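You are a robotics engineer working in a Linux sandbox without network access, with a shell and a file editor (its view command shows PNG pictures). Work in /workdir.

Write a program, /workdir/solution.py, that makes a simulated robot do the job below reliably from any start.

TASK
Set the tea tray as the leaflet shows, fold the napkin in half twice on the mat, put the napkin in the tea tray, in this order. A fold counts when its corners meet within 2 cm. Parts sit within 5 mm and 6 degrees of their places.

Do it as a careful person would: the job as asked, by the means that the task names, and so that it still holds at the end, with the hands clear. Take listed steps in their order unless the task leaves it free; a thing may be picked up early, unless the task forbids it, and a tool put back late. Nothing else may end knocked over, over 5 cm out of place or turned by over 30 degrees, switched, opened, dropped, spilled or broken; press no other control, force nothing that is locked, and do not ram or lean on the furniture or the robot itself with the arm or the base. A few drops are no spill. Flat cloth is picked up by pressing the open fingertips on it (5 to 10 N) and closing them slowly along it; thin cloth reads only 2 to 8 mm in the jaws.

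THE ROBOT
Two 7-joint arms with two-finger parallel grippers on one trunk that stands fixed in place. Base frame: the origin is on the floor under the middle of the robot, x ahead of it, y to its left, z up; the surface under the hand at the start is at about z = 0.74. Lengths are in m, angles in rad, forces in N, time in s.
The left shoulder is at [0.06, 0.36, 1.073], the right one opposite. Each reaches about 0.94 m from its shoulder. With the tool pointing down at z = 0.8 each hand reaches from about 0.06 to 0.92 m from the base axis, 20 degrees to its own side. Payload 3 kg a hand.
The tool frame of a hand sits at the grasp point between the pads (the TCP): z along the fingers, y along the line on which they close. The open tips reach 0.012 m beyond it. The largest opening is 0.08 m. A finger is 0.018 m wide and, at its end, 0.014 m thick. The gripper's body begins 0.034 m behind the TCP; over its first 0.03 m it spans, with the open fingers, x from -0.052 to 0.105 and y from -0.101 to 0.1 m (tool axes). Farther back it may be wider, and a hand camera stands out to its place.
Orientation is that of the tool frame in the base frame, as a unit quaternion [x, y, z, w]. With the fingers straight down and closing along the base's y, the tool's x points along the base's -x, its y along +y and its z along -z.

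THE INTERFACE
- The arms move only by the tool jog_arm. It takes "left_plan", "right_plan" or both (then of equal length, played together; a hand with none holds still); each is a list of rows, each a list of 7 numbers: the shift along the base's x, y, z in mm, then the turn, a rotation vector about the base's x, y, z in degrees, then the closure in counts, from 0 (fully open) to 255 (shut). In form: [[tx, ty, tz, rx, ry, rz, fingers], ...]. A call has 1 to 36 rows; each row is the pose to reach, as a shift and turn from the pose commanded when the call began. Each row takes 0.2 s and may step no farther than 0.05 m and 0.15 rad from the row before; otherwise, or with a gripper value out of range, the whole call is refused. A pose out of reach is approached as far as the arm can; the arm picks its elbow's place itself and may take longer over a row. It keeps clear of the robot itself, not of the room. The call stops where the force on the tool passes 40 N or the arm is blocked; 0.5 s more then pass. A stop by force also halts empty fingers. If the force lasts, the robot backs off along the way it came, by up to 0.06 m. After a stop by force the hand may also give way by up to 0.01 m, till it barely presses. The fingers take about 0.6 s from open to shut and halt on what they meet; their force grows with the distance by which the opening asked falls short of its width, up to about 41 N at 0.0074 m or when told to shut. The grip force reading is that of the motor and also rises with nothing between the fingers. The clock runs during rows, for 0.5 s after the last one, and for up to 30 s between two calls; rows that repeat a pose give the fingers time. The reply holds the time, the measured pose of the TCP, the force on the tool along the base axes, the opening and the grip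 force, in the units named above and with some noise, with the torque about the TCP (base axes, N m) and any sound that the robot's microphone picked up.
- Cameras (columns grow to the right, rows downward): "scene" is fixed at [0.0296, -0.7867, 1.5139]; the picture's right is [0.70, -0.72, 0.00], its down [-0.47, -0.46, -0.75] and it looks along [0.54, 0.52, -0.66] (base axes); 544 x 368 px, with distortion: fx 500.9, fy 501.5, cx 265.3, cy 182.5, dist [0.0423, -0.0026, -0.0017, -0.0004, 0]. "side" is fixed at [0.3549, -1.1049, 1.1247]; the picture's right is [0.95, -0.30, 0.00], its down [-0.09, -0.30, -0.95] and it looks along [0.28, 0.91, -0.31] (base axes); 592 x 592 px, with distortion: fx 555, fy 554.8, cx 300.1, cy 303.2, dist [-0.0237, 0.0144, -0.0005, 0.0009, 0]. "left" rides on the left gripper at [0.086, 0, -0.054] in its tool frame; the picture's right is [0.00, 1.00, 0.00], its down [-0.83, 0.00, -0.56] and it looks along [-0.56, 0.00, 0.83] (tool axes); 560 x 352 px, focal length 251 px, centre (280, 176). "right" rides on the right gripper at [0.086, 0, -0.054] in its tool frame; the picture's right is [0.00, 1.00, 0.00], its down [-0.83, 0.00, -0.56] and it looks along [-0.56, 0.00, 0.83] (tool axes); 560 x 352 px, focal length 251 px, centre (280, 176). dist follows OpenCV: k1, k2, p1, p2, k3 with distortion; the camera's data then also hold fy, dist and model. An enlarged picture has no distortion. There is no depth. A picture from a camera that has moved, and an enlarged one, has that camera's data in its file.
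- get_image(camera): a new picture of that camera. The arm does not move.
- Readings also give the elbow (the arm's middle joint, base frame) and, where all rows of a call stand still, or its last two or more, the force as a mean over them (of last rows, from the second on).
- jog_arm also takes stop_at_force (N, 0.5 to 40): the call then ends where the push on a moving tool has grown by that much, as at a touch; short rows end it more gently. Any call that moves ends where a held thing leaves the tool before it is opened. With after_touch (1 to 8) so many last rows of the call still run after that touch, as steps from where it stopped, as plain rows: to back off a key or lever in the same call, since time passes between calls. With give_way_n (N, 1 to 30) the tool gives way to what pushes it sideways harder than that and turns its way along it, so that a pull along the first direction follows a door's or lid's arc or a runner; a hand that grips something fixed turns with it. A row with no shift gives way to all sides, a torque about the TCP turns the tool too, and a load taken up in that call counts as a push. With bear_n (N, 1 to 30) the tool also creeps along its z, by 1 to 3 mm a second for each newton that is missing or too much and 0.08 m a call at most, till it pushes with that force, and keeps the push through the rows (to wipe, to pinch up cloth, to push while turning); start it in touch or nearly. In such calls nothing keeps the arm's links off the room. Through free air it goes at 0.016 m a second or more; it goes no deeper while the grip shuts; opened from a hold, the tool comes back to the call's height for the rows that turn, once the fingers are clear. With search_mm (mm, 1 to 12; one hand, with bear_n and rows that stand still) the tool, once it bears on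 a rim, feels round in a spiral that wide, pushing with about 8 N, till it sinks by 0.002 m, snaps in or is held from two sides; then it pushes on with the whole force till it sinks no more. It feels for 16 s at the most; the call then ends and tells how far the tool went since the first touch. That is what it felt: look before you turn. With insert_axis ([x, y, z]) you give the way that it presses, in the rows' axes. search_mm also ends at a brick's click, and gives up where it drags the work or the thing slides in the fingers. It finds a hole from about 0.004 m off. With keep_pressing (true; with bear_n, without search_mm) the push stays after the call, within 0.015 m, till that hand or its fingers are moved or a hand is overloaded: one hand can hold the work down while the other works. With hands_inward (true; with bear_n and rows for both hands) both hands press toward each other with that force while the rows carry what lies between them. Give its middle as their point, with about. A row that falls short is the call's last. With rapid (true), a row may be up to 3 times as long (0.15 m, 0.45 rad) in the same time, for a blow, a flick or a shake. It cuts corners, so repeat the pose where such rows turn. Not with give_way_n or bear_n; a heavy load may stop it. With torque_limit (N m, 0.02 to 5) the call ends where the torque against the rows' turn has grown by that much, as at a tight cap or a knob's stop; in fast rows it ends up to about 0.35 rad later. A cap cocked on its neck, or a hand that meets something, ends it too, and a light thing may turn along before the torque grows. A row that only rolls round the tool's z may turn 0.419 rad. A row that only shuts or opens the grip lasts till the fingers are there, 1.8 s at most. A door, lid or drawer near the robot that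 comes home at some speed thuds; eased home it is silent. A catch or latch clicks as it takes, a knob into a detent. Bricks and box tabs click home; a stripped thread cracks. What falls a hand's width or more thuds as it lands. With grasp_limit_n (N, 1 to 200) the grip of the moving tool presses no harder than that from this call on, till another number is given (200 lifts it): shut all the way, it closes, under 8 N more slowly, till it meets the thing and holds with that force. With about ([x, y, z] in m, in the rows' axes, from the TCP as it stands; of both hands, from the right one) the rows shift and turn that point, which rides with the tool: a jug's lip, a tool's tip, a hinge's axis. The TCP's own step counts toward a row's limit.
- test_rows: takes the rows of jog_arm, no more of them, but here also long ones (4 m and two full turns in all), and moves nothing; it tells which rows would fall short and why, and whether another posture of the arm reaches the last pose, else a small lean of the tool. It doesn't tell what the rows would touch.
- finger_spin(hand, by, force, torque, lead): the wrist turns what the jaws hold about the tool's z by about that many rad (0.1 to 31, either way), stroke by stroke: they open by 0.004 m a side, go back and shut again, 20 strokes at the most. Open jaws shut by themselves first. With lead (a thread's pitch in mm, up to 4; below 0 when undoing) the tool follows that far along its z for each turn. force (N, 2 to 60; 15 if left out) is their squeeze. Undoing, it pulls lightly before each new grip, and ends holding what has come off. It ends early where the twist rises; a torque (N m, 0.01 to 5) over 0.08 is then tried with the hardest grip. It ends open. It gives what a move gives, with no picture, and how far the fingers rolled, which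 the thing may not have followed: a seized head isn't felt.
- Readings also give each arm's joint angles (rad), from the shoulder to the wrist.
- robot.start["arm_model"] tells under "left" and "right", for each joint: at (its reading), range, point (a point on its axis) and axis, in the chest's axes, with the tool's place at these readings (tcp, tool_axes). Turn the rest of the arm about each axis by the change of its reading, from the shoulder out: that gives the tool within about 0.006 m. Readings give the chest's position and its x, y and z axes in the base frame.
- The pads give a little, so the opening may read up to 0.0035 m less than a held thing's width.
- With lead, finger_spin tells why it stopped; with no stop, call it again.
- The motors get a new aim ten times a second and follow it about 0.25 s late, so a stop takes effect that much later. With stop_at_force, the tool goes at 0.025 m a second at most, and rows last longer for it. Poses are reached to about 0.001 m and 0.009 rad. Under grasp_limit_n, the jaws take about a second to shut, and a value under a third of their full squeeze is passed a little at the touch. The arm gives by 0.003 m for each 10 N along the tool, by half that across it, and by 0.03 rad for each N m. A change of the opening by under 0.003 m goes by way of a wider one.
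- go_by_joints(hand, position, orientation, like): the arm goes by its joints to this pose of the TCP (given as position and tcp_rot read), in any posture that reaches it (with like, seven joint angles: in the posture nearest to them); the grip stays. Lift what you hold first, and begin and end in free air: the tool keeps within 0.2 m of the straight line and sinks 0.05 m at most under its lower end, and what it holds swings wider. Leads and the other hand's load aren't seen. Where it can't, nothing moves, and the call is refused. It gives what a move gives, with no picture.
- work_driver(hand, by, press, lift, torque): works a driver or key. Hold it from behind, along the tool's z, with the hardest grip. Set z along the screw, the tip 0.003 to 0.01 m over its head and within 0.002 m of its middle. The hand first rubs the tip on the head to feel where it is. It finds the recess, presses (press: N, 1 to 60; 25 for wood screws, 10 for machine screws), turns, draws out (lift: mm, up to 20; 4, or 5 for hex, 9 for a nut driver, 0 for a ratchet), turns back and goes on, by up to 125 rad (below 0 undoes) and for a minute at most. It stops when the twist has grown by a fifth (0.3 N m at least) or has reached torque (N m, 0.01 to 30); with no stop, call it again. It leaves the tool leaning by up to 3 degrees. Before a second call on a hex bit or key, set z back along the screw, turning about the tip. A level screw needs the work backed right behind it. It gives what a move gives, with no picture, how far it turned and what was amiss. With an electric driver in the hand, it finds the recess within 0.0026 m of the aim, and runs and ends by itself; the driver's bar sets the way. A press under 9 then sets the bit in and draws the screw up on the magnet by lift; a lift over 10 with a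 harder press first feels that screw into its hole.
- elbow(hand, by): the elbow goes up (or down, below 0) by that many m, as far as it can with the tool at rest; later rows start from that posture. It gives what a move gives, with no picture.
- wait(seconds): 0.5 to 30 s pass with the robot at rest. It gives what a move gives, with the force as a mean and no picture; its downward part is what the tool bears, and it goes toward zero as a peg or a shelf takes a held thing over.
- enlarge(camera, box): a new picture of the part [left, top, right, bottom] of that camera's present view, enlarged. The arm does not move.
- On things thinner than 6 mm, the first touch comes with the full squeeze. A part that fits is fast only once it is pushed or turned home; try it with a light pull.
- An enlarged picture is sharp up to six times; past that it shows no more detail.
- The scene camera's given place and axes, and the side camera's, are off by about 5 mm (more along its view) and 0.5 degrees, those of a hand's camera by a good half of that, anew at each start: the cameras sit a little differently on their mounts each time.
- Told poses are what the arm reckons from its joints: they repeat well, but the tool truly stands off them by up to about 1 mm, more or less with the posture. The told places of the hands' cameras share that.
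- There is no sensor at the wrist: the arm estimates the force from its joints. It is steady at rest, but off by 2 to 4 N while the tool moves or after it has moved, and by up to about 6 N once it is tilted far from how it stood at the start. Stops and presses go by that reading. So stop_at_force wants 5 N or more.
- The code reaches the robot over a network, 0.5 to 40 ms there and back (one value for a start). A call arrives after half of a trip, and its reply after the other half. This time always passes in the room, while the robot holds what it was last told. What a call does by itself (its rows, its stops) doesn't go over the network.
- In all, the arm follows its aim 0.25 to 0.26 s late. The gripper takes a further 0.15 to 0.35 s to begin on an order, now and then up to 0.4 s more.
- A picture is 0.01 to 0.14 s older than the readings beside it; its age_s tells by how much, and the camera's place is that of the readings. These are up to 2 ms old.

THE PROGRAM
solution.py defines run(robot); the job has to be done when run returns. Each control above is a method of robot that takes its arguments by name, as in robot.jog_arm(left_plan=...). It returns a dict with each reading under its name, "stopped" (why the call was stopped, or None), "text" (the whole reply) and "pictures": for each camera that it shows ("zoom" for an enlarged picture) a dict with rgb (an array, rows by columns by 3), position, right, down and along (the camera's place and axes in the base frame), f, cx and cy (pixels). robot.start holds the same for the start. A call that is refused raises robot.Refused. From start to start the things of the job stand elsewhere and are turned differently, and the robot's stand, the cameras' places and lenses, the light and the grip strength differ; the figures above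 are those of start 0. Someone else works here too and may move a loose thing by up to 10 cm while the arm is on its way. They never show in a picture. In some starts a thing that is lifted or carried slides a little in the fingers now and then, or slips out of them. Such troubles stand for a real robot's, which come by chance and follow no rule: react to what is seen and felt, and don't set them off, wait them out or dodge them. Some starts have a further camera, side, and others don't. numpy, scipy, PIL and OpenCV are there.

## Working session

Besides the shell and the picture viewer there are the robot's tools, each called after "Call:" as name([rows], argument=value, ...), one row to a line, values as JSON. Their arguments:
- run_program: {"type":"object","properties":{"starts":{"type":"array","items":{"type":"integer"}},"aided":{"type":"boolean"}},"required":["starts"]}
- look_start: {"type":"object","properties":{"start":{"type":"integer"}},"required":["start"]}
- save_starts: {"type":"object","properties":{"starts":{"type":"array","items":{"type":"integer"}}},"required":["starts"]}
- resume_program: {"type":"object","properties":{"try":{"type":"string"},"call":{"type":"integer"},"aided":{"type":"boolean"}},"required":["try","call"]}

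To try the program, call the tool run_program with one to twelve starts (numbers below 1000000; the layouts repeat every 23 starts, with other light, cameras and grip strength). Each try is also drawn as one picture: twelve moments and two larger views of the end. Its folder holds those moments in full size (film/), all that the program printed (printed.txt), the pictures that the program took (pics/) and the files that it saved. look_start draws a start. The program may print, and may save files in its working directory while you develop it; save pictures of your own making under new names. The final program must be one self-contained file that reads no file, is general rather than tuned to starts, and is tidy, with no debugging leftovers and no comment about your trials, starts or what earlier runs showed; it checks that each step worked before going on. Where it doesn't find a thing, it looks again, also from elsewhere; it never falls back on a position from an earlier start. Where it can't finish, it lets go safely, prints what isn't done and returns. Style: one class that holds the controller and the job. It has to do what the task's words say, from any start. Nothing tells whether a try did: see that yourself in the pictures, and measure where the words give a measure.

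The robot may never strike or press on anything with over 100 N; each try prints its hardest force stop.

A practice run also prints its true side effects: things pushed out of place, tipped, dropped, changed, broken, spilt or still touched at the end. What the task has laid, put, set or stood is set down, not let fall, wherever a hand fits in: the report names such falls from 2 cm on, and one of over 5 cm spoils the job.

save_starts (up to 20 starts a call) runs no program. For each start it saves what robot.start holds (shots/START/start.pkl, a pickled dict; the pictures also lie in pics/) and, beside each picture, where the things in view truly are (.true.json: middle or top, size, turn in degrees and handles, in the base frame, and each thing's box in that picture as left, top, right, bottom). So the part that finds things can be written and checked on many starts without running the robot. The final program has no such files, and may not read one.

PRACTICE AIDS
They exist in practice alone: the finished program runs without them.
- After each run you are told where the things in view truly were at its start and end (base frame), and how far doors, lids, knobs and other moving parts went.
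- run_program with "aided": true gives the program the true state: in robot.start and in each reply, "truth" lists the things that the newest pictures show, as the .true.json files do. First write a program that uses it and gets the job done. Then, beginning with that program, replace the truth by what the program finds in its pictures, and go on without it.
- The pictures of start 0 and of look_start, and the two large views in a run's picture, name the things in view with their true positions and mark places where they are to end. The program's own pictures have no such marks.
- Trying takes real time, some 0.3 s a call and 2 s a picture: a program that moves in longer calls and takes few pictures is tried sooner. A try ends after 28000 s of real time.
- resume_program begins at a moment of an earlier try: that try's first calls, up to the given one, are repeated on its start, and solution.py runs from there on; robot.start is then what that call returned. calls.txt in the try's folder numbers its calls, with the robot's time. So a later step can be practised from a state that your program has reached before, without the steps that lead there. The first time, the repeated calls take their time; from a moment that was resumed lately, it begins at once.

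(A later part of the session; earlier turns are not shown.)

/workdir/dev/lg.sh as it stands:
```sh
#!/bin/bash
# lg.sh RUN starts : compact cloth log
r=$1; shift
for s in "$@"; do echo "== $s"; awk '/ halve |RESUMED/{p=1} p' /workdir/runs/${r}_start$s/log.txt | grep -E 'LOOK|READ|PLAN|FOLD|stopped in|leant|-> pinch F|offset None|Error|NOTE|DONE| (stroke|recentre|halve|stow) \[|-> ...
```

Call:
run_program(starts=[0,1,2,3,4,5,6,8,9,13,17,21], aided=true)

```text
start 0: the program ran to its end; ended at 583 s after 290 calls; force stops 0; side effects: tray napkin is still touched; picture: runs/098_start0/film.png
truly, at the start (base frame, m): tea tray middle [0.597, -0.429, 0.751], turned 28.0 degrees; tea caddy middle [0.768, 0.355, 0.776], turned -107.0 degrees; sugar tin middle [0.587, 0.372, 0.767], turned 173.0 degrees; milk powder tin middle [0.488, 0.379, 0.765], turned 177.0 degrees; enamel cup middle [0.672, 0.409, 0.771], turned 69.0 degrees; napkin middle [0.58, 0.03, 0.762], its own corners [[0.534, 0.124, 0.744], [0.552, 0.016, 0.744], [0.627, 0.014, 0.773], [0.614, 0.112, 0.747]], 24% lying open; mat top [0.57, 0.045, 0.743], turned -90.0 degrees; tea tray top [0.564, -0.446, 0.746], turned 28.0 degrees; tea tray leaflet middle [0.925, -0.056, 0.873], turned -87.0 degrees
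truly, at the end (base frame, m): tea tray middle [0.597, -0.429, 0.751], turned 28.0 degrees; tea caddy middle [0.646, -0.291, 0.782], turned -107.0 degrees; sugar tin middle [0.676, -0.35, 0.773], turned 173.0 degrees; milk powder tin middle [0.705, -0.405, 0.771], turned -141.0 degrees; enamel cup middle [0.736, -0.465, 0.777], turned 69.0 degrees; napkin middle [0.507, -0.371, 0.905], its own corners [[0.46, -0.331, 0.827], [0.604, -0.367, 0.747], [0.478, -0.365, 0.816], [0.463, -0.329, 1.102]], 18% lying open; mat top [0.57, 0.045, 0.743], turned -90.0 degrees; tea tray top [0.564, -0.446, 0.746], turned 28.0 degrees
RuntimeError('the napkin was not found')

start 1: the program ran to its end; ended at 1057 s after 508 calls; force stops 3, the hardest at 40 N; side effects: none; picture: runs/098_start1/film.png
truly, at the start (base frame, m): tea tray middle [0.684, 0.454, 0.751], turned -78.0 degrees; tea caddy middle [0.867, -0.374, 0.776], turned -127.0 degrees; sugar tin middle [0.777, -0.448, 0.767], turned 17.0 degrees; milk powder tin middle [0.691, -0.345, 0.765], turned 46.0 degrees; enamel cup middle [0.564, -0.432, 0.771], turned 130.0 degrees; napkin middle [0.728, -0.033, 0.761], its own corners [[0.774, -0.114, 0.745], [0.736, -0.011, 0.744], [0.603, 0.085, 0.745], [0.727, -0.104, 0.744]], 29% lying open; mat top [0.73, -0.045, 0.743], turned 90.0 degrees; tea tray top [0.676, 0.492, 0.746], turned -78.0 degrees; tea tray leaflet middle [0.378, 0.017, 0.873], turned 91.0 degrees
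truly, at the end (base frame, m): tea tray middle [0.684, 0.454, 0.751], turned -78.0 degrees; tea caddy middle [0.802, 0.369, 0.782], turned -141.0 degrees; sugar tin middle [0.74, 0.355, 0.773], turned 56.0 degrees; milk powder tin middle [0.679, 0.342, 0.771], turned 68.0 degrees; enamel cup middle [0.612, 0.329, 0.777], turned 131.0 degrees; napkin middle [0.684, 0.007, 0.745], its own corners [[0.62, 0.18, 0.744], [0.862, -0.054, 0.744], [0.852, -0.05, 0.749], [0.626, 0.173, 0.745]], 51% lying open; mat top [0.73, -0.045, 0.743], turned 90.0 degrees; tea tray top [0.676, 0.492, 0.746], turned -78.0 degrees; tea tray leaflet middle [0.378, 0.017, 0.873], turned 91.0 degrees
RuntimeError('cap')

start 2: the program ran to its end; ended at 1068 s after 503 calls; force stops 1, the hardest at 40 N; side effects: none; picture: runs/098_start2/film.png
truly, at the start (base frame, m): tea tray middle [0.731, 0.409, 0.751], turned -26.0 degrees; tea caddy middle [0.552, -0.464, 0.776], turned 92.0 degrees; sugar tin middle [0.766, -0.436, 0.767], turned 144.0 degrees; milk powder tin middle [0.892, -0.476, 0.765], turned 69.0 degrees; enamel cup middle [0.677, -0.463, 0.771], turned -82.0 degrees; napkin middle [0.714, -0.052, 0.762], its own corners [[0.793, -0.143, 0.744], [0.757, -0.035, 0.744], [0.72, 0.043, 0.749], [0.647, -0.117, 0.744]], 28% lying open; mat top [0.73, -0.095, 0.743], turned 90.0 degrees; tea tray top [0.697, 0.425, 0.746], turned -26.0 degrees; tea tray leaflet middle [0.416, -0.03, 0.873], turned 91.0 degrees
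truly, at the end (base frame, m): tea tray middle [0.731, 0.408, 0.751], turned -26.0 degrees; tea caddy middle [0.871, 0.45, 0.782], turned -162.0 degrees; sugar tin middle [0.844, 0.392, 0.773], turned 143.0 degrees; milk powder tin middle [0.815, 0.333, 0.771], turned 173.0 degrees; enamel cup middle [0.788, 0.274, 0.777], turned -106.0 degrees; napkin middle [0.7, -0.011, 0.745], its own corners [[0.554, 0.15, 0.755], [0.531, -0.175, 0.741], [0.854, -0.168, 0.748], [0.829, 0.121, 0.755]], 86% lying open; mat top [0.73, -0.095, 0.743], turned 90.0 degrees; tea tray top [0.697, 0.425, 0.746], turned -26.0 degrees; tea tray leaflet middle [0.415, -0.031, 0.873], turned 91.0 degrees
RuntimeError('cap')

start 3: the program ran to its end; ended at 1093 s after 491 calls; force stops 2, the hardest at 40 N; side effects: none; picture: runs/098_start3/film.png
truly, at the start (base frame, m): tea tray middle [0.44, -0.398, 0.751], turned 165.0 degrees; tea caddy middle [0.376, 0.415, 0.776], turned 141.0 degrees; sugar tin middle [0.282, 0.432, 0.767], turned -170.0 degrees; milk powder tin middle [0.479, 0.425, 0.765], turned -119.0 degrees; enamel cup middle [0.625, 0.362, 0.771], turned 33.0 degrees; napkin middle [0.421, 0.071, 0.76], its own corners [[0.376, 0.168, 0.772], [0.395, 0.063, 0.744], [0.468, 0.043, 0.774], [0.491, 0.142, 0.744]], 24% lying open; tea tray top [0.477, -0.408, 0.746], turned 165.0 degrees; tea tray leaflet middle [0.74, 0.064, 0.873], turned -95.0 degrees
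truly, at the end (base frame, m): tea tray middle [0.44, -0.398, 0.751], turned 165.0 degrees; tea caddy middle [0.312, -0.467, 0.782], turned 144.0 degrees; sugar tin middle [0.328, -0.404, 0.773], turned -131.0 degrees; milk powder tin middle [0.346, -0.341, 0.771], turned -102.0 degrees; enamel cup middle [0.363, -0.277, 0.777], turned 33.0 degrees; napkin middle [0.373, 0.1, 0.752], its own corners [[0.407, -0.015, 0.744], [0.496, 0.095, 0.744], [0.369, 0.323, 0.76], [0.456, 0.081, 0.743]], 29% lying open; mat top [0.42, 0.095, 0.743], turned -90.0 degrees; tea tray top [0.477, -0.408, 0.746], turned 165.0 degrees
RuntimeError('cap')

start 4: the program ran to its end; ended at 1055 s after 479 calls; force stops 1, the hardest at 40 N; side effects: none; picture: runs/098_start4/film.png
truly, at the start (base frame, m): tea tray middle [0.698, 0.378, 0.751], turned 105.0 degrees; tea caddy middle [0.536, -0.421, 0.776], turned 146.0 degrees; sugar tin middle [0.739, -0.474, 0.767], turned 135.0 degrees; milk powder tin middle [0.846, -0.482, 0.765], turned -22.0 degrees; enamel cup middle [0.644, -0.411, 0.771], turned -82.0 degrees; napkin middle [0.751, -0.073, 0.761], its own corners [[0.847, -0.113, 0.752], [0.792, -0.038, 0.744], [0.681, 0.076, 0.744], [0.717, -0.169, 0.744]], 31% lying open; mat top [0.73, -0.095, 0.743], turned 90.0 degrees; tea tray top [0.708, 0.341, 0.746], turned 105.0 degrees; tea tray leaflet middle [0.385, 0.062, 0.873], turned 93.0 degrees
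truly, at the end (base frame, m): tea tray middle [0.697, 0.378, 0.751], turned 105.0 degrees; tea caddy middle [0.573, 0.455, 0.782], turned 146.0 degrees; sugar tin middle [0.636, 0.471, 0.773], turned 158.0 degrees; milk powder tin middle [0.698, 0.489, 0.771], turned -22.0 degrees; enamel cup middle [0.76, 0.505, 0.777], turned -51.0 degrees; napkin middle [0.696, -0.009, 0.745], its own corners [[0.854, 0.145, 0.756], [0.525, 0.154, 0.745], [0.534, -0.174, 0.743], [0.869, -0.174, 0.744]], 95% lying open; mat top [0.73, -0.095, 0.743], turned 90.0 degrees; tea tray top [0.707, 0.341, 0.746], turned 105.0 degrees; tea tray leaflet middle [0.385, 0.062, 0.873], turned 93.0 degrees
RuntimeError('cap')

start 5: the program ran to its end; ended at 1079 s after 471 calls; force stops 0; side effects: none; picture: runs/098_start5/film.png
truly, at the start (base frame, m): tea tray middle [0.637, 0.391, 0.751], turned 179.0 degrees; tea caddy middle [0.519, -0.362, 0.776], turned -153.0 degrees; sugar tin middle [0.727, -0.33, 0.767], turned 19.0 degrees; milk powder tin middle [0.916, -0.387, 0.765], turned 103.0 degrees; enamel cup middle [0.696, -0.436, 0.771], turned 84.0 degrees; napkin middle [0.742, -0.022, 0.762], its own corners [[0.837, -0.035, 0.748], [0.761, 0.011, 0.743], [0.693, 0.004, 0.777], [0.753, -0.072, 0.744]], 25% lying open; tea tray top [0.675, 0.391, 0.746], turned 179.0 degrees; tea tray leaflet middle [0.393, -0.007, 0.873], turned 98.0 degrees
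truly, at the end (base frame, m): tea tray middle [0.637, 0.391, 0.751], turned 178.0 degrees; tea caddy middle [0.528, 0.295, 0.782], turned -161.0 degrees; sugar tin middle [0.531, 0.361, 0.773], turned 116.0 degrees; milk powder tin middle [0.533, 0.424, 0.771], turned -175.0 degrees; enamel cup middle [0.534, 0.491, 0.777], turned 85.0 degrees; napkin middle [0.677, -0.011, 0.748], its own corners [[0.505, 0.133, 0.741], [0.539, -0.173, 0.743], [0.828, -0.142, 0.744], [0.833, 0.157, 0.751]], 88% lying open; mat top [0.73, -0.045, 0.743], turned 90.0 degrees; tea tray top [0.675, 0.39, 0.746], turned 178.0 degrees
RuntimeError('cap')

start 6: the program ran to its end; ended at 368 s after 244 calls; force stops 0; side effects: none; picture: runs/098_start6/film.png
truly, at the start (base frame, m): tea tray middle [0.548, -0.343, 0.751], turned 167.0 degrees; tea caddy middle [0.825, 0.315, 0.776], turned -155.0 degrees; sugar tin middle [0.588, 0.524, 0.767], turned 85.0 degrees; milk powder tin middle [0.702, 0.391, 0.765], turned -50.0 degrees; enamel cup middle [0.485, 0.487, 0.771], turned 0.0 degrees; napkin middle [0.524, 0.078, 0.761], its own corners [[0.434, 0.126, 0.744], [0.495, 0.047, 0.743], [0.635, -0.031, 0.744], [0.529, 0.152, 0.744]], 30% lying open; mat top [0.52, 0.095, 0.743], turned -90.0 degrees; tea tray top [0.586, -0.351, 0.746], turned 167.0 degrees; tea tray leaflet middle [0.858, -0.032, 0.873], turned -93.0 degrees
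truly, at the end (base frame, m): tea tray middle [0.55, -0.343, 0.751], turned 167.0 degrees; tea caddy middle [0.423, -0.417, 0.782], turned -156.0 degrees; sugar tin middle [0.436, -0.354, 0.773], turned 87.0 degrees; milk powder tin middle [0.478, -0.108, 0.766], turned 141.0 degrees; enamel cup middle [0.485, 0.487, 0.771], turned 0.0 degrees; napkin middle [0.524, 0.078, 0.761], its own corners [[0.434, 0.126, 0.744], [0.495, 0.047, 0.743], [0.635, -0.031, 0.744], [0.529, 0.152, 0.744]], 30% lying open; mat top [0.52, 0.095, 0.743], turned -90.0 degrees; tea tray top [0.587, -0.352, 0.746], turned 167.0 degrees
RuntimeError('the milk powder tin is not in its pocket')

start 8: the program ran to its end; ended at 1088 s after 502 calls; force stops 0; side effects: none; picture: runs/098_start8/film.png
truly, at the start (base frame, m): tea tray middle [0.728, 0.393, 0.751], turned -45.0 degrees; tea caddy middle [0.607, -0.414, 0.776], turned -32.0 degrees; sugar tin middle [0.874, -0.491, 0.767], turned 142.0 degrees; milk powder tin middle [0.726, -0.421, 0.765], turned -179.0 degrees; enamel cup middle [0.675, -0.511, 0.771], turned -76.0 degrees; napkin middle [0.714, -0.093, 0.761], its own corners [[0.746, -0.164, 0.747], [0.746, -0.072, 0.744], [0.695, -0.044, 0.787], [0.662, -0.19, 0.744]], 28% lying open; mat top [0.73, -0.095, 0.743], turned 90.0 degrees; tea tray top [0.701, 0.42, 0.746], turned -45.0 degrees; tea tray leaflet middle [0.388, 0.068, 0.873], turned 92.0 degrees
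truly, at the end (base frame, m): tea tray middle [0.728, 0.393, 0.751], turned -45.0 degrees; tea caddy middle [0.875, 0.387, 0.782], turned -40.0 degrees; sugar tin middle [0.829, 0.341, 0.773], turned 112.0 degrees; milk powder tin middle [0.781, 0.296, 0.771], turned -178.0 degrees; enamel cup middle [0.735, 0.25, 0.777], turned -32.0 degrees; napkin middle [0.61, -0.017, 0.753], its own corners [[0.559, 0.067, 0.744], [0.754, 0.0, 0.744], [0.53, 0.087, 0.741], [0.563, -0.213, 0.75]], 31% lying open; mat top [0.73, -0.095, 0.743], turned 90.0 degrees; tea tray top [0.701, 0.42, 0.746], turned -45.0 degrees; tea tray leaflet middle [0.388, 0.068, 0.873], turned 92.0 degrees
RuntimeError('cap')

start 9: the program ran to its end; ended at 1066 s after 464 calls; force stops 0; side effects: none; picture: runs/098_start9/film.png
truly, at the start (base frame, m): tea tray middle [0.512, -0.371, 0.751], turned -162.0 degrees; tea caddy middle [0.826, 0.295, 0.776], turned -46.0 degrees; sugar tin middle [0.432, 0.463, 0.767], turned 3.0 degrees; milk powder tin middle [0.66, 0.414, 0.765], turned -51.0 degrees; enamel cup middle [0.539, 0.498, 0.771], turned 101.0 degrees; napkin middle [0.502, 0.113, 0.76], its own corners [[0.448, 0.207, 0.744], [0.479, 0.094, 0.744], [0.543, -0.033, 0.744], [0.547, 0.193, 0.744]], 31% lying open; mat top [0.52, 0.095, 0.743], turned -90.0 degrees; tea tray top [0.548, -0.36, 0.746], turned -162.0 degrees; tea tray leaflet middle [0.849, -0.033, 0.873], turned -99.0 degrees
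truly, at the end (base frame, m): tea tray middle [0.512, -0.371, 0.751], turned -162.0 degrees; tea caddy middle [0.44, -0.499, 0.782], turned -53.0 degrees; sugar tin middle [0.421, -0.437, 0.773], turned 63.0 degrees; milk powder tin middle [0.402, -0.374, 0.771], turned -30.0 degrees; enamel cup middle [0.381, -0.313, 0.777], turned 130.0 degrees; napkin middle [0.577, 0.055, 0.746], its own corners [[0.642, -0.014, 0.745], [0.73, 0.229, 0.744], [0.397, 0.195, 0.744], [0.447, -0.136, 0.744]], 84% lying open; mat top [0.52, 0.095, 0.743], turned -90.0 degrees; tea tray top [0.548, -0.36, 0.746], turned -162.0 degrees
RuntimeError('cap')

start 13: the program ran to its end; ended at 1079 s after 483 calls; force stops 1, the hardest at 44 N; side effects: none; picture: runs/098_start13/film.png
truly, at the start (base frame, m): tea tray middle [0.761, 0.34, 0.751], turned -158.0 degrees; tea caddy middle [0.482, -0.402, 0.776], turned 44.0 degrees; sugar tin middle [0.798, -0.507, 0.767], turned 0.0 degrees; milk powder tin middle [0.89, -0.506, 0.765], turned 136.0 degrees; enamel cup middle [0.669, -0.447, 0.771], turned 129.0 degrees; napkin middle [0.8, -0.156, 0.761], its own corners [[0.921, -0.18, 0.749], [0.84, -0.112, 0.743], [0.739, -0.152, 0.797], [0.819, -0.285, 0.744]], 29% lying open; mat top [0.78, -0.145, 0.743], turned 90.0 degrees; tea tray top [0.796, 0.354, 0.746], turned -158.0 degrees; tea tray leaflet middle [0.439, 0.02, 0.873], turned 88.0 degrees
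truly, at the end (base frame, m): tea tray middle [0.764, 0.333, 0.751], turned -157.0 degrees; tea caddy middle [0.705, 0.2, 0.782], turned 42.0 degrees; sugar tin middle [0.68, 0.263, 0.773], turned 120.0 degrees; milk powder tin middle [0.653, 0.32, 0.771], turned 68.0 degrees; enamel cup middle [0.627, 0.381, 0.777], turned 143.0 degrees; napkin middle [0.725, -0.017, 0.747], its own corners [[0.848, 0.165, 0.745], [0.574, 0.113, 0.746], [0.573, -0.177, 0.741], [0.878, -0.127, 0.744]], 82% lying open; mat top [0.78, -0.145, 0.743], turned 90.0 degrees; tea tray top [0.799, 0.348, 0.746], turned -157.0 degrees; tea tray leaflet middle [0.439, 0.02, 0.873], turned 88.0 degrees
RuntimeError('cap')

start 17: the program ran to its end; ended at 1077 s after 470 calls; force stops 1, the hardest at 40 N; side effects: none; picture: runs/098_start17/film.png
truly, at the start (base frame, m): tea tray middle [0.704, 0.314, 0.751], turned -9.0 degrees; tea caddy middle [0.462, -0.37, 0.776], turned 135.0 degrees; sugar tin middle [0.743, -0.543, 0.767], turned -50.0 degrees; milk powder tin middle [0.592, -0.551, 0.765], turned -152.0 degrees; enamel cup middle [0.798, -0.448, 0.771], turned -68.0 degrees; napkin middle [0.73, -0.151, 0.761], its own corners [[0.795, -0.237, 0.749], [0.752, -0.134, 0.744], [0.699, -0.1, 0.801], [0.698, -0.251, 0.744]], 28% lying open; mat top [0.73, -0.145, 0.743], turned 90.0 degrees; tea tray top [0.666, 0.32, 0.746], turned -9.0 degrees; tea tray leaflet middle [0.395, -0.072, 0.873], turned 83.0 degrees
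truly, at the end (base frame, m): tea tray middle [0.653, 0.301, 0.751], turned -28.0 degrees; tea caddy middle [0.793, 0.337, 0.782], turned 119.0 degrees; sugar tin middle [0.762, 0.28, 0.773], turned -71.0 degrees; milk powder tin middle [0.732, 0.223, 0.771], turned -170.0 degrees; enamel cup middle [0.703, 0.165, 0.777], turned -89.0 degrees; napkin middle [0.735, -0.127, 0.753], its own corners [[0.864, -0.327, 0.75], [0.646, -0.162, 0.744], [0.749, 0.102, 0.755], [0.614, -0.113, 0.748]], 39% lying open; mat top [0.73, -0.145, 0.743], turned 90.0 degrees; tea tray top [0.619, 0.318, 0.746], turned -28.0 degrees; tea tray leaflet middle [0.395, -0.072, 0.873], turned 83.0 degrees
RuntimeError('cap')

start 21: the program ran to its end; ended at 1074 s after 484 calls; force stops 1, the hardest at 40 N; side effects: none; picture: runs/098_start21/film.png
truly, at the start (base frame, m): tea tray middle [0.687, 0.353, 0.751], turned 158.0 degrees; tea caddy middle [0.527, -0.487, 0.776], turned -28.0 degrees; sugar tin middle [0.714, -0.503, 0.767], turned -19.0 degrees; milk powder tin middle [0.841, -0.55, 0.765], turned 166.0 degrees; enamel cup middle [0.719, -0.422, 0.771], turned -174.0 degrees; napkin middle [0.751, -0.171, 0.761], its own corners [[0.81, -0.255, 0.744], [0.8, -0.148, 0.744], [0.73, -0.128, 0.789], [0.709, -0.276, 0.744]], 28% lying open; mat top [0.73, -0.145, 0.743], turned 90.0 degrees; tea tray top [0.722, 0.339, 0.746], turned 158.0 degrees; tea tray leaflet middle [0.421, -0.066, 0.873], turned 88.0 degrees
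truly, at the end (base frame, m): tea tray middle [0.687, 0.353, 0.751], turned 158.0 degrees; tea caddy middle [0.55, 0.304, 0.782], turned -28.0 degrees; sugar tin middle [0.577, 0.363, 0.773], turned 56.0 degrees; milk powder tin middle [0.598, 0.422, 0.771], turned 167.0 degrees; enamel cup middle [0.625, 0.484, 0.777], turned 179.0 degrees; napkin middle [0.726, -0.087, 0.75], its own corners [[0.579, -0.107, 0.753], [0.8, -0.282, 0.744], [0.576, -0.076, 0.75], [0.778, 0.128, 0.741]], 47% lying open; mat top [0.73, -0.145, 0.743], turned 90.0 degrees; tea tray top [0.722, 0.339, 0.746], turned 158.0 degrees; tea tray leaflet middle [0.422, -0.072, 0.873], turned 89.0 degrees
RuntimeError('cap')
```

```bash
cd /workdir; dev/lg.sh 098 0 1 2 3
```

```text
== 0
 halve
211 p36 .25 (.92 .40 .40 .40) d75,81,144 rope:-0.22
250 p38 .46 (.40 .40 .64 .40) d23,129,426 triangle:0.01
287 p41 .36 (.40 .40 .86 .40) d9,135,346 rope:0.16
346 p43 .45 (.67 .40 .40 .40) d32,199,417 triangle:0.01
399 p48 .45 (.40 .80 .68 .40) d17,277,427 sheet:0.81
436 p51 .71 (.87 .54 .40 .74) d228,251,430 stroke
450 p52 .72 (.98 .59 .40 .57) d226,229,404 stroke
463 p53 .84 (.95 .96 .62 .40) d237,259,450 square:0.66 try: s.survey(); s.set_tray(); s.place_napkin(); s.set_tray(); _log('DONE') raise RuntimeError("the napkin was not found") RuntimeError('the napkin was not found')

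== 1
 halve
184 p30 .30 (.40 .85 .40 .60) d48,93,262 rope:0.21
221 p32 .32 (.40 .87 .40 .40) d67,175,461 triangle:0.03
263 p35 .43 (.40 .40 .90 .40) d4,321,418 sheet:0.71 . (left hand): the force on the tool passed its limit at 40 N (the readings are from after the stop)
309 p38 .74 (.40 .40 .57 .94) d231,252,437 stroke
326 p39 .81 (.58 .59 .88 .96) d238,253,418 stroke
340 p40 .88 (.40 .66 .87 .93) d260,264,471 NOPLAN square 4 sheet:1.09 -> pinch False
409 p43 .89 (.66 .68 .40 .96) d263,266,458 stroke
424 p44 .89 (.62 .63 .89 .97) d252,267,434 stroke . the right forearm leant on something,up to 10 N . the right forearm leant on something,up to 9 N
444 p46 .94 (.63 .83 .87 .95) d282,291,438 corner:-0.04 . the right forearm leant on something,up to 20 N
469 p48 .88 (.65 .82 .87 .96) d270,301,433 stroke
485 p49 .95 (.65 .87 .90 .96) d300,313,456 corner:-0.03
522 p51 .90 (.40 .87 .85 .96) d284,294,440 stroke
537 p52 .95 (.60 .89 .89 .95) d310,315,455 corner:-0.03
570 p54 .89 (.40 .90 .83 .96) d283,284,438 stroke
584 p55 .95 (.60 .85 .95 .96) d309,313,456 corner:-0.01 . (left hand): the force on the tool passed its limit at 40 N (the readings are from after the stop)
615 p57 .91 (.40 .94 .91 .96) d275,301,442 stroke
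627 p58 .95 (.59 .92 .96 .95) d305,311,455 stroke
643 p59 1.01 (.63 .92 .96 .95) d316,317,473 stroke
661 p60 1.02 (.64 .94 .96 .96) d317,318,465 stroke
675 p61 1.02 (.65 .92 .90 .96) d315,317,466 stroke
689 p62 1.00 (.62 .91 .92 .96) d315,318,461 square:0.62 -> pinch False . (right hand): the force on the tool passed its limit at 40 N (the readings are from after the stop)
767 p65 .98 (.64 .90 .85 .96) d313,317,464 corner:-0.09
801 p67 .92 (.69 .92 .87 .96) d275,302,444 stroke
814 p68 1.01 (.64 .95 .92 .96) d315,318,459 corner:-0.06
840 p70 .95 (.61 .94 .93 .96) d265,309,448 stroke
854 p71 1.00 (.63 .98 .93 .95) d305,319,457 corner:0.26
880 p73 .93 (.40 .98 .95 .95) d253,305,444 stroke -> stroke False
881 p74 .93 (.40 .98 .94 .96) d253,305,444 stroke
896 p75 .92 (.40 .98 .94 .96) d279,317,448 stroke -> stroke False stroke -> stroke False stroke -> stroke False recentre stroke
913 p77 .96 (.77 .95 .88 .96) d313,323,470 corner:-0.11
942 p79 .91 (.58 .95 .85 .96) d280,297,440 stroke
955 p80 .97 (.62 .97 .87 .96) d315,316,457 stroke
968 p81 .96 (.74 .89 .86 .94) d313,326,468 stroke
983 p82 1.00 (.89 .93 .91 .95) d328,332,476 first:0.97
1022 p85 .52 d4,6,337 READ [[-2,2],[-1,2],[-1,0]] w [1,2] [0.98 .98] true [[[-2,4],[-1,0]],[[6,5],[0,8]]] stroke
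1037 p86 .51 d7,8,337 READ [[-2,4],[-6,1],[-1,-3]] w [2,0] [0.98 .98] true [[[-4,7],[-2,-1]],[[1,-1],[-1,6]]] stroke
1049 p87 .51 d9,11,337 READ [[-3,6],[-12,1],[-3,-4]] w [-2,-4] [0.97 .98] true [[[-5,9],[-1,-1]],[[-2,-3],[-1,6]]] NOPLAN second 1 halve if s.now['time']>CAP and control=='enlarge': raise RuntimeError('cap') RuntimeError('cap')

== 2
 halve
191 p30 .29 (.40 .40 .40 .40) d86,114,200 rope:0.17
233 p32 .35 (.82 .57 .40 .40) d128,182,427 sheet:1.13
291 p35 .33 (.62 .40 .40 .71) d65,102,330 rope:0.64
322 p37 .43 (.84 .76 .40 .40) d50,188,460 sheet:1.10
377 p40 .66 (.69 .95 .40 .40) d150,233,434 sheet:1.24
456 p43 .96 (.63 .90 .40 .93) d286,302,459 corner:-0.10
486 p45 .92 (.62 .97 .60 .95) d290,293,449 stroke
498 p46 .99 (.40 .98 .87 .93) d309,314,456 corner:0.64
525 p48 .91 (.40 .97 .87 .96) d259,287,442 stroke
536 p49 .96 (.65 .97 .87 .96) d278,310,448 corner:0.48
565 p51 .92 (.40 .98 .90 .95) d260,273,439 stroke -> stroke False
566 p52 .92 (.40 .98 .90 .96) d260,273,439 stroke
583 p53 .96 (.58 .94 .89 .95) d283,284,443 corner:0.55
619 p55 .92 (.40 .98 .84 .94) d274,276,437 stroke
635 p56 .97 (.60 .96 .75 .93) d299,305,450 stroke
648 p57 1.01 (.75 .98 .90 .95) d315,317,472 stroke
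662 p58 1.03 (.65 .97 .89 .95) d315,317,468 stroke
676 p59 1.02 (.60 .97 .90 .95) d317,317,465 stroke -> stroke False stroke
686 p60 1.02 (.72 .96 .90 .95) d315,317,463 first:1.84
735 p63 .50 d8,30,335 READ [[1,-1],[0,-3],[1,-2]] w [-14,-8] [0.98 .98] true [[[-1,-5],[25,-20]],[[4,0],[11,-3]]] stroke
747 p64 .51 d12,28,329 READ [[2,-1],[-3,-7],[1,-6]] w [2,12] [0.98 .98] true [[[0,-3],[27,-14]],[[4,1],[11,-8]]] stroke
758 p65 .51 d7,29,330 READ [[1,-1],[-1,-2],[0,-1]] w [3,10] [0.98 .98] true [[[2,-2],[28,-14]],[[3,0],[10,-3]]] stroke
772 p66 .51 d6,29,332 READ [[1,-1],[-2,-2],[-4,-1]] w [-1,-9] [0.98 .98] true [[[0,-3],[26,-16]],[[3,1],[-3,3]]] stroke
786 p67 .51 d7,25,325 READ [[1,1],[-12,-2],[-7,-3]] w [4,-9] [0.98 .98] true [[[0,-1],[24,-9]],[[3,2],[-3,-2]]] NOPLAN second 1 halve
789 p68 .51 (.97 .78 .82 .97) d7,25,325 sheet:0.95 . (right hand): the force on the tool passed its limit at 40 N (the readings are from after the stop)
829 p71 .85 (.69 .40 .66 .96) d274,290,444 stroke
846 p72 1.00 (.60 .73 .96 .96) d305,319,453 corner:0.33
872 p74 .93 (.74 .94 .97 .96) d273,292,441 stroke
884 p75 .99 (.40 .92 .97 .96) d306,312,456 NOPLAN corner 1 stroke
898 p76 1.00 (.67 .96 .97 .96) d311,311,458 corner:0.58
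924 p78 .95 (.74 .96 .97 .94) d285,295,444 stroke
939 p79 1.00 (.63 .96 .98 .96) d316,317,460 NOPLAN corner 1 stroke -> stroke False stroke
954 p80 1.02 (.40 .94 .93 .96) d320,322,473 stroke
970 p81 1.02 (.40 .97 .97 .95) d319,324,464 stroke
981 p82 1.02 (.65 .97 .90 .95) d318,320,463 stroke
994 p83 1.02 (.66 .97 .93 .96) d322,323,467 NOPLAN square 4 sheet:0.67
1042 p86 .85 (.56 .68 .77 .95) d282,287,441 stroke -> stroke False stroke -> stroke False stroke if s.now['time']>CAP and control=='enlarge': raise RuntimeError('cap') RuntimeError('cap')

== 3
 halve
215 p44 .24 (.40 .99 .40 .40) d76,102,155 rope:-0.26
250 p46 .43 (.40 .40 .93 .40) d46,126,423 triangle:0.37
294 p49 .44 (.73 .63 .40 .40) d24,275,440 sheet:2.21
338 p52 .90 (.56 .93 .84 .40) d265,311,445 stroke
352 p53 .95 (.81 .96 .69 .76) d306,316,459 corner:0.10
378 p55 .91 (.89 .97 .89 .97) d299,302,458 stroke
389 p56 .94 (.78 .94 .95 .96) d319,324,476 corner:-0.16
416 p58 .90 (.40 .93 .96 .96) d290,325,467 stroke
428 p59 .91 (.68 .97 .93 .82) d315,323,476 stroke
443 p60 1.02 (.95 .97 .97 .97) d333,335,477 first:0.44
485 p63 .53 d4,13,340 READ [[0,3],[0,3],[-1,-1]] w [4,-4] [0.98 .98] true [[[11,2],[-1,-2]],[[1,1],[-1,5]]] stroke
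495 p64 .52 d4,11,335 READ [[-1,5],[-9,5],[-3,0]] w [1,-4] [0.98 .97] true [[[5,6],[-1,-3]],[[1,2],[-3,0]]] second:4.34
560 p67 .27 d3,10,17 z[6,6,1,1] READ [[0,-3],[1,-8],[1,-5]] w [19,16] [0.95 .98] T[[[3,-6],[1,-4],[15,5],[5,6]]] drag:0.12
569 p69 .27 d3,10,17 z[6,6,1,1] READ [[0,-3],[0,-7],[0,-4]] w [17,16] [0.95 .98] T[[[3,-5],[1,-3],[16,5],[6,7]]] stroke
580 p70 .27 d10,13,22 z[6,2,1,1] READ [[-1,2],[-4,1],[-5,0]] w [21,0] [0.93 .99] T[[[-12,5],[2,-2],[1,15],[-9,17]]] stow drag:1.01
592 p73 .27 d10,13,22 z[6,2,1,1] READ [[0,2],[-4,2],[-12,0]] w [19,1] [0.92 .99] T[[[-12,4],[2,-2],[1,15],[-9,17]]] drag:1.01
604 p76 .27 d10,13,22 z[6,2,1,1] READ [[0,2],[-3,2],[-12,-1]] w [18,-2] [0.92 .99] T[[[-12,4],[2,-2],[0,15],[-10,17]]] drag:1.02
616 p79 .27 d10,13,22 z[6,2,1,1] READ [[0,2],[-4,1],[-11,-1]] w [20,1] [0.92 .99] T[[[-11,4],[2,-2],[1,15],[-9,17]]] drag:1.01
627 p82 .27 d10,13,22 z[6,2,1,1] READ [[-1,2],[-4,2],[-12,0]] w [19,-2] [0.92 .99] T[[[-12,4],[2,-2],[0,15],[-10,17]]] drag:1.01
639 p85 .27 d10,13,22 z[6,2,1,1] READ [[-1,2],[-3,1],[-12,0]] w [20,0] [0.92 .99] T[[[-12,4],[2,-2],[1,15],[-9,17]]] halve
644 p86 .27 (.87 .84 .40 .81) d10,13,22 z[6,2,1,1] sheet:2.21 . (right hand): the force on the tool passed its limit at 40 N (the readings are from after the stop)
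698 p89 .22 (.40 .66 .83 .79) d9,13,32 z[5,1,1,1] NOPLAN sheet 1 rope:0.36
742 p91 .21 (.65 .87 .40 .40) d22,28,75 z[24,11,2,1] NOPLAN sheet 1 rope:0.08
775 p93 .24 (.40 .71 .64 .40) d35,37,91 z[11,12,1,1] rope:0.79
821 p95 .19 (.78 .40 .69 .77) d18,59,94 z[1,4,9,0] NOPLAN sheet 2 rope:0.57
864 p97 .32 (.40 .40 .82 .40) d39,68,267 rope:0.30 -> pinch False
918 p99 .33 (.40 .40 .77 .81) d38,83,268 rope:0.30
968 p101 .33 (.56 .40 .40 .40) d104,115,281 rope:1.50
1005 p103 .33 (.40 .59 .81 .40) d107,113,331 rope:0.49
1047 p105 .33 (.40 .40 .40 .52) d100,105,316 triangle:0.37 if s.now['time']>CAP and control=='enlarge': raise RuntimeError('cap') RuntimeError('cap')
```

```bash
cd /workdir; dev/lg.sh 098 4 5 8 9
```

```text
== 4
 halve
212 p40 .31 (.40 .96 .40 .68) d93,142,252 sheet:0.93 -> pinch False
283 p43 .30 (.40 .62 .40 .98) d92,138,256 rope:-0.45 -> pinch False
363 p45 .30 (.40 .66 .40 .92) d93,131,256 rope:-0.21 -> pinch False
442 p47 .30 (.40 .67 .40 .96) d91,129,255 rope:-0.38 -> pinch False
508 p49 .29 (.40 .70 .40 .86) d91,110,252 sheet:1.45 -> pinch False
571 p52 .27 (.40 .40 .40 .89) d90,122,250 rope:-0.07
634 p54 .42 (.40 .79 .40 .40) d101,138,417 triangle:0.09
707 p57 .49 (.40 .40 .85 .40) d69,256,433 sheet:1.13
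741 p60 .82 (.90 .67 .40 .40) d294,297,432 stroke
756 p61 .95 (.89 .93 .82 .95) d319,324,477 corner:-0.11
780 p63 .90 (.90 .93 .40 .97) d305,311,456 stroke
791 p64 .94 (.90 .96 .68 .97) d317,322,461 corner:-0.08
817 p66 .91 (.90 .95 .64 .98) d311,315,455 stroke
828 p67 .95 (.92 .94 .67 .98) d315,324,461 corner:0.48
853 p69 .92 (.92 .93 .40 .98) d293,325,453 stroke
864 p70 .93 (.91 .83 .57 .98) d319,321,461 stroke
878 p72 .99 (.91 .96 .78 .97) d329,331,476 first:1.11
923 p75 .50 d2,9,337 READ [[1,1],[0,1],[2,0]] w [-3,-1] [0.99 .96] true [[[0,7],[-2,7]],[[4,12],[4,3]]] stroke
935 p76 .50 d3,13,333 READ [[0,1],[0,-2],[1,-3]] w [6,-2] [0.99 .96] true [[[-2,9],[-1,7]],[[5,11],[-1,0]]] stroke
946 p77 .50 d10,18,333 READ [[-1,7],[-10,5],[-1,-2]] w [0,-7] [0.99 .92] true [[[-3,16],[-2,6]],[[6,13],[-4,-2]]] NOPLAN second 1 halve
949 p78 .50 (.78 .82 .97 .97) d10,18,333 sheet:0.07 . (left hand): the force on the tool passed its limit at 40 N (the readings are from after the stop)
1002 p81 .43 (.85 .57 .40 .66) d16,64,320 sheet:1.11
1035 p84 .84 (.80 .40 .92 .58) d287,300,442 stroke if s.now['time']>CAP and control=='enlarge': raise RuntimeError('cap') RuntimeError('cap')

== 5
 halve
225 p32 .26 (.40 .40 .40 .40) d68,83,149 rope:1.45
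260 p34 .37 (.63 .70 .40 .40) d57,90,266 NOPLAN sheet 1 rope:0.35
303 p36 .28 (.40 .40 .40 .40) d40,119,348 rope:1.42
344 p38 .31 (.40 .79 .40 .40) d117,120,374 rope:0.09
382 p40 .34 (.40 .40 .40 .40) d15,163,434 triangle:0.07
421 p43 .34 (.40 .88 .40 .40) d6,272,429 sheet:1.06
469 p46 .84 (.95 .40 .90 .78) d292,298,450 stroke
483 p47 1.00 (.92 .79 .92 .78) d321,327,470 first:1.05
522 p50 .52 d1,9,334 READ [[0,-2],[0,0],[-1,1]] w [-3,5] [0.91 .98] true [[[0,-1],[1,-10]],[[6,4],[6,6]]] stroke
535 p51 .51 d7,17,334 READ [[-4,4],[-7,3],[1,-1]] w [-4,6] [0.89 .98] true [[[-3,5],[1,-11]],[[3,-2],[6,5]]] stroke
547 p52 .51 d9,20,334 READ [[-6,6],[-13,2],[0,-4]] w [-5,2] [0.89 .99] true [[[-4,8],[1,-11]],[[1,-4],[5,5]]] stroke
561 p53 .51 d9,20,334 READ [[-7,5],[-9,2],[-1,-3]] w [-5,4] [0.89 .98] true [[[-4,7],[1,-12]],[[2,-3],[6,5]]] NOPLAN second 1 halve
564 p54 .51 (.64 .93 .93 .95) d9,20,334 sheet:0.28 -> pinch False
629 p57 .50 (.84 .97 .88 .94) d9,17,332 sheet:0.55
665 p60 .48 (.96 .92 .40 .66) d42,48,332 sheet:0.13
698 p63 .43 (.40 .40 .40 .57) d52,240,310 rope:1.43
730 p65 .42 (.40 .88 .98 .40) d101,144,456 sheet:0.35
804 p68 .80 (.90 .94 .66 .40) d243,267,388 stroke
819 p69 .79 (.89 .85 .88 .40) d273,274,432 stroke
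834 p70 .92 (.93 .94 .93 .40) d283,297,434 corner:-0.10
859 p72 .86 (.89 .90 .96 .71) d281,288,437 stroke
872 p73 .87 (.89 .96 .82 .71) d272,299,455 square:0.95
926 p76 .91 (.95 .81 .40 .61) d291,303,434 stroke
942 p77 .92 (.96 .86 .40 .62) d299,303,457 stroke -> stroke False stroke -> stroke False stroke
958 p78 .92 (.76 .97 .89 .40) d297,309,456 corner:-0.07
993 p80 .91 (.95 .90 .40 .81) d264,299,440 stroke
1003 p81 .96 (.97 .90 .40 .71) d294,298,442 corner:-0.08
1036 p83 .91 (.97 .90 .61 .85) d285,285,428 stroke
1047 p84 .95 (.98 .91 .75 .83) d298,313,456 corner:-0.06 if s.now['time']>CAP and control=='enlarge': raise RuntimeError('cap') RuntimeError('cap')

== 8
 halve
238 p40 .29 (.40 .40 .98 .40) d58,88,150 rope:-0.45
275 p42 .51 (.40 .90 .55 .40) d53,171,444 triangle:0.15
312 p45 .48 (.40 .40 .94 .40) d6,310,427 sheet:0.69
364 p48 .82 (.70 .67 .84 .96) d268,278,412 stroke
378 p49 .95 (.40 .88 .91 .98) d298,305,472 NOPLAN corner 1 stroke
392 p50 .95 (.40 .95 .86 .98) d304,311,455 NOPLAN corner 1 stroke
407 p51 .98 (.88 .95 .91 .98) d316,325,470 first:1.13
445 p54 .54 d30,118,332 READ [[1,0],[1,3],[2,3]] w [-9,47] [0.99 .96] true [[[4,-33],[1,-3]],[[5,3]]] halve
447 p55 .54 (.98 .87 .40 .72) d30,118,332 sheet:0.06
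479 p58 .88 (.90 .87 .69 .50) d270,298,420 stroke
493 p59 .92 (.93 .95 .40 .98) d290,315,465 stroke
510 p60 .96 (.89 .97 .79 .97) d320,328,475 corner:-0.11
535 p62 .93 (.93 .96 .40 .98) d282,326,464 stroke
548 p63 .92 (.95 .96 .40 .97) d305,322,476 stroke
565 p65 1.05 (.98 .86 .93 .98) d332,334,475 first:1.14
619 p68 .52 d2,8,337 READ [[1,2],[2,3],[0,1]] w [-18,9] [0.99 .99] true [[[3,-2],[2,-3]],[[3,0],[11,1]]] stroke
632 p69 .52 d7,9,336 READ [[-2,7],[-10,4],[1,-3]] w [-12,9] [0.99 .99] true [[[1,6],[1,-4]],[[3,1],[6,-5]]] NOPLAN second 1 halve
635 p70 .52 (.71 .94 .98 .53) d7,9,336 sheet:1.08
672 p73 .95 (.89 .93 .84 .55) d297,318,463 stroke
685 p74 1.01 (.96 .93 .88 .98) d319,334,471 first:1.22
724 p77 .50 d1,30,335 READ [[1,1],[1,2],[2,1]] w [-23,8] [0.99 .98] true [[[2,-3],[1,-4]],[[2,1],[31,8]]] stroke
736 p78 .50 d9,29,329 READ [[-5,6],[-12,7],[2,1]] w [-15,8] [0.99 .98] true [[[-1,5],[1,-3]],[[2,1],[31,1]]] NOPLAN second 1 halve
738 p79 .50 (.66 .96 .40 .40) d9,29,329 rope:-0.20
774 p81 .43 (.80 .78 .40 .58) d59,203,456 sheet:1.07
811 p84 .80 (.40 .83 .91 .57) d261,274,443 stroke
824 p85 .87 (.40 .97 .85 .40) d288,298,441 stroke
841 p86 .98 (.60 .89 .94 .94) d311,323,474 NOPLAN corner 1 stroke
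860 p88 1.02 (.79 .89 .94 .96) d329,330,468 first:1.16
903 p91 .53 d26,42,356 READ [[2,-2],[-19,-26],[-1,-25]] w [-68,-32] [0.98 .91] true [[[3,-8],[-34,-29]],[[3,3],[6,-23]]] halve
905 p92 .53 (.82 .40 .70 .68) d26,42,356 sheet:1.94
938 p95 .48 (.40 .40 .40 .98) d34,73,332 rope:-0.48
974 p97 .36 (.40 .74 .40 .40) d104,110,364 triangle:0.15
1010 p100 .46 (.40 .80 .40 .40) d71,231,373 sheet:1.18 if s.now['time']>CAP and control=='enlarge': raise RuntimeError('cap') RuntimeError('cap')

== 9
 halve
189 p30 .30 (.40 .52 .97 .40) d100,117,258 rope:-0.31
227 p32 .40 (.40 .40 .96 .40) d84,163,459 triangle:0.01
268 p35 .40 (.40 .40 .98 .69) d16,284,429 sheet:0.24
312 p38 .92 (.82 .40 .88 .97) d289,291,443 stroke
326 p39 .95 (.79 .40 .90 .97) d307,314,473 corner:0.16
353 p41 .87 (.94 .40 .96 .97) d285,297,460 stroke
364 p42 .90 (.92 .40 .95 .96) d313,316,473 stroke
377 p43 1.05 (.97 .86 .95 .98) d333,334,473 first:0.27
419 p46 .52 d20,21,351 READ [[-8,-1],[1,-17],[3,-16]] w [-15,-7] [0.99 .98] true [[[4,-3],[-12,-18]],[[5,4],[11,-15]]] stroke
431 p47 .52 d3,6,339 READ [[1,-1],[1,-2],[2,-1]] w [1,1] [0.99 .98] true [[[4,-2],[2,-4]],[[4,4],[9,0]]] stroke
441 p48 .51 d7,13,337 READ [[-3,0],[-10,-8],[1,-8]] w [2,0] [0.99 .99] true [[[5,-3],[-1,1]],[[4,3],[9,-9]]] stroke
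451 p49 .51 d5,6,337 READ [[-2,-1],[0,-2],[2,-1]] w [1,-3] [0.99 .99] true [[[4,-4],[-2,-2]],[[4,3],[6,-2]]] stroke
461 p50 .51 d11,15,338 READ [[-7,3],[-16,-7],[1,-10]] w [-3,0] [0.99 .98] true [[[5,-3],[-3,5]],[[4,4],[7,-11]]] stroke
471 p51 .51 d8,11,338 READ [[-5,0],[-10,-3],[1,-3]] w [-2,-4] [0.99 .99] true [[[6,-5],[-3,2]],[[4,3],[5,-5]]] second:4.93
487 p54 .51 d8,11,338 READ [[-6,0],[-10,-3],[1,-3]] w [0,-6] [0.98 .99] true [[[7,-5],[-2,2]],[[4,2],[5,-6]]] second:4.90
503 p57 .51 d8,11,338 READ [[-6,0],[-10,-3],[1,-4]] w [1,-5] [0.98 .99] true [[[7,-4],[-2,3]],[[4,2],[5,-6]]] second:4.88
521 p60 .51 d8,11,338 READ [[-6,-1],[-9,-5],[1,-4]] w [-2,-3] [0.99 .99] true [[[5,-5],[-4,2]],[[3,3],[4,-5]]] second:4.79
537 p63 .51 d8,11,338 READ [[-6,0],[-10,-3],[1,-3]] w [-2,-5] [0.99 .99] true [[[6,-6],[-3,1]],[[5,1],[6,-7]]] second:4.90 halve
553 p66 .51 (.91 .95 .89 .82) d8,11,338 sheet:0.38
612 p69 .47 (.40 .96 .40 .63) d27,268,310 rope:-0.40
650 p71 .33 (.40 .40 .85 .72) d20,63,215 NOPLAN sheet 2 rope:0.13
689 p73 .26 (.40 .40 .77 .40) d17,22,277 rope:0.43
728 p75 .33 (.40 .40 .72 .40) d9,69,300 rope:0.52
763 p77 .32 (.77 .40 .78 .40) d34,64,284 sheet:1.13
804 p80 .28 (.40 .72 .73 .40) d42,178,308 rope:0.39
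838 p82 .36 (.40 .40 .66 .56) d40,93,361 rope:0.79
872 p84 .31 (.40 .40 .68 .40) d57,102,277 rope:0.73
903 p86 .32 (.40 .40 .68 .40) d16,69,263 rope:0.76
938 p88 .62 (.40 .40 .66 .40) d49,182,425 sheet:3.05
986 p91 .66 (.60 .40 .40 .40) d111,240,322 square:2.56
1032 p94 .78 (.62 .92 .40 .40) d178,261,405 stroke
1045 p95 .72 (.40 .64 .91 .40) d175,252,389 stroke if s.now['time']>CAP and control=='enlarge': raise RuntimeError('cap') RuntimeError('cap')
```

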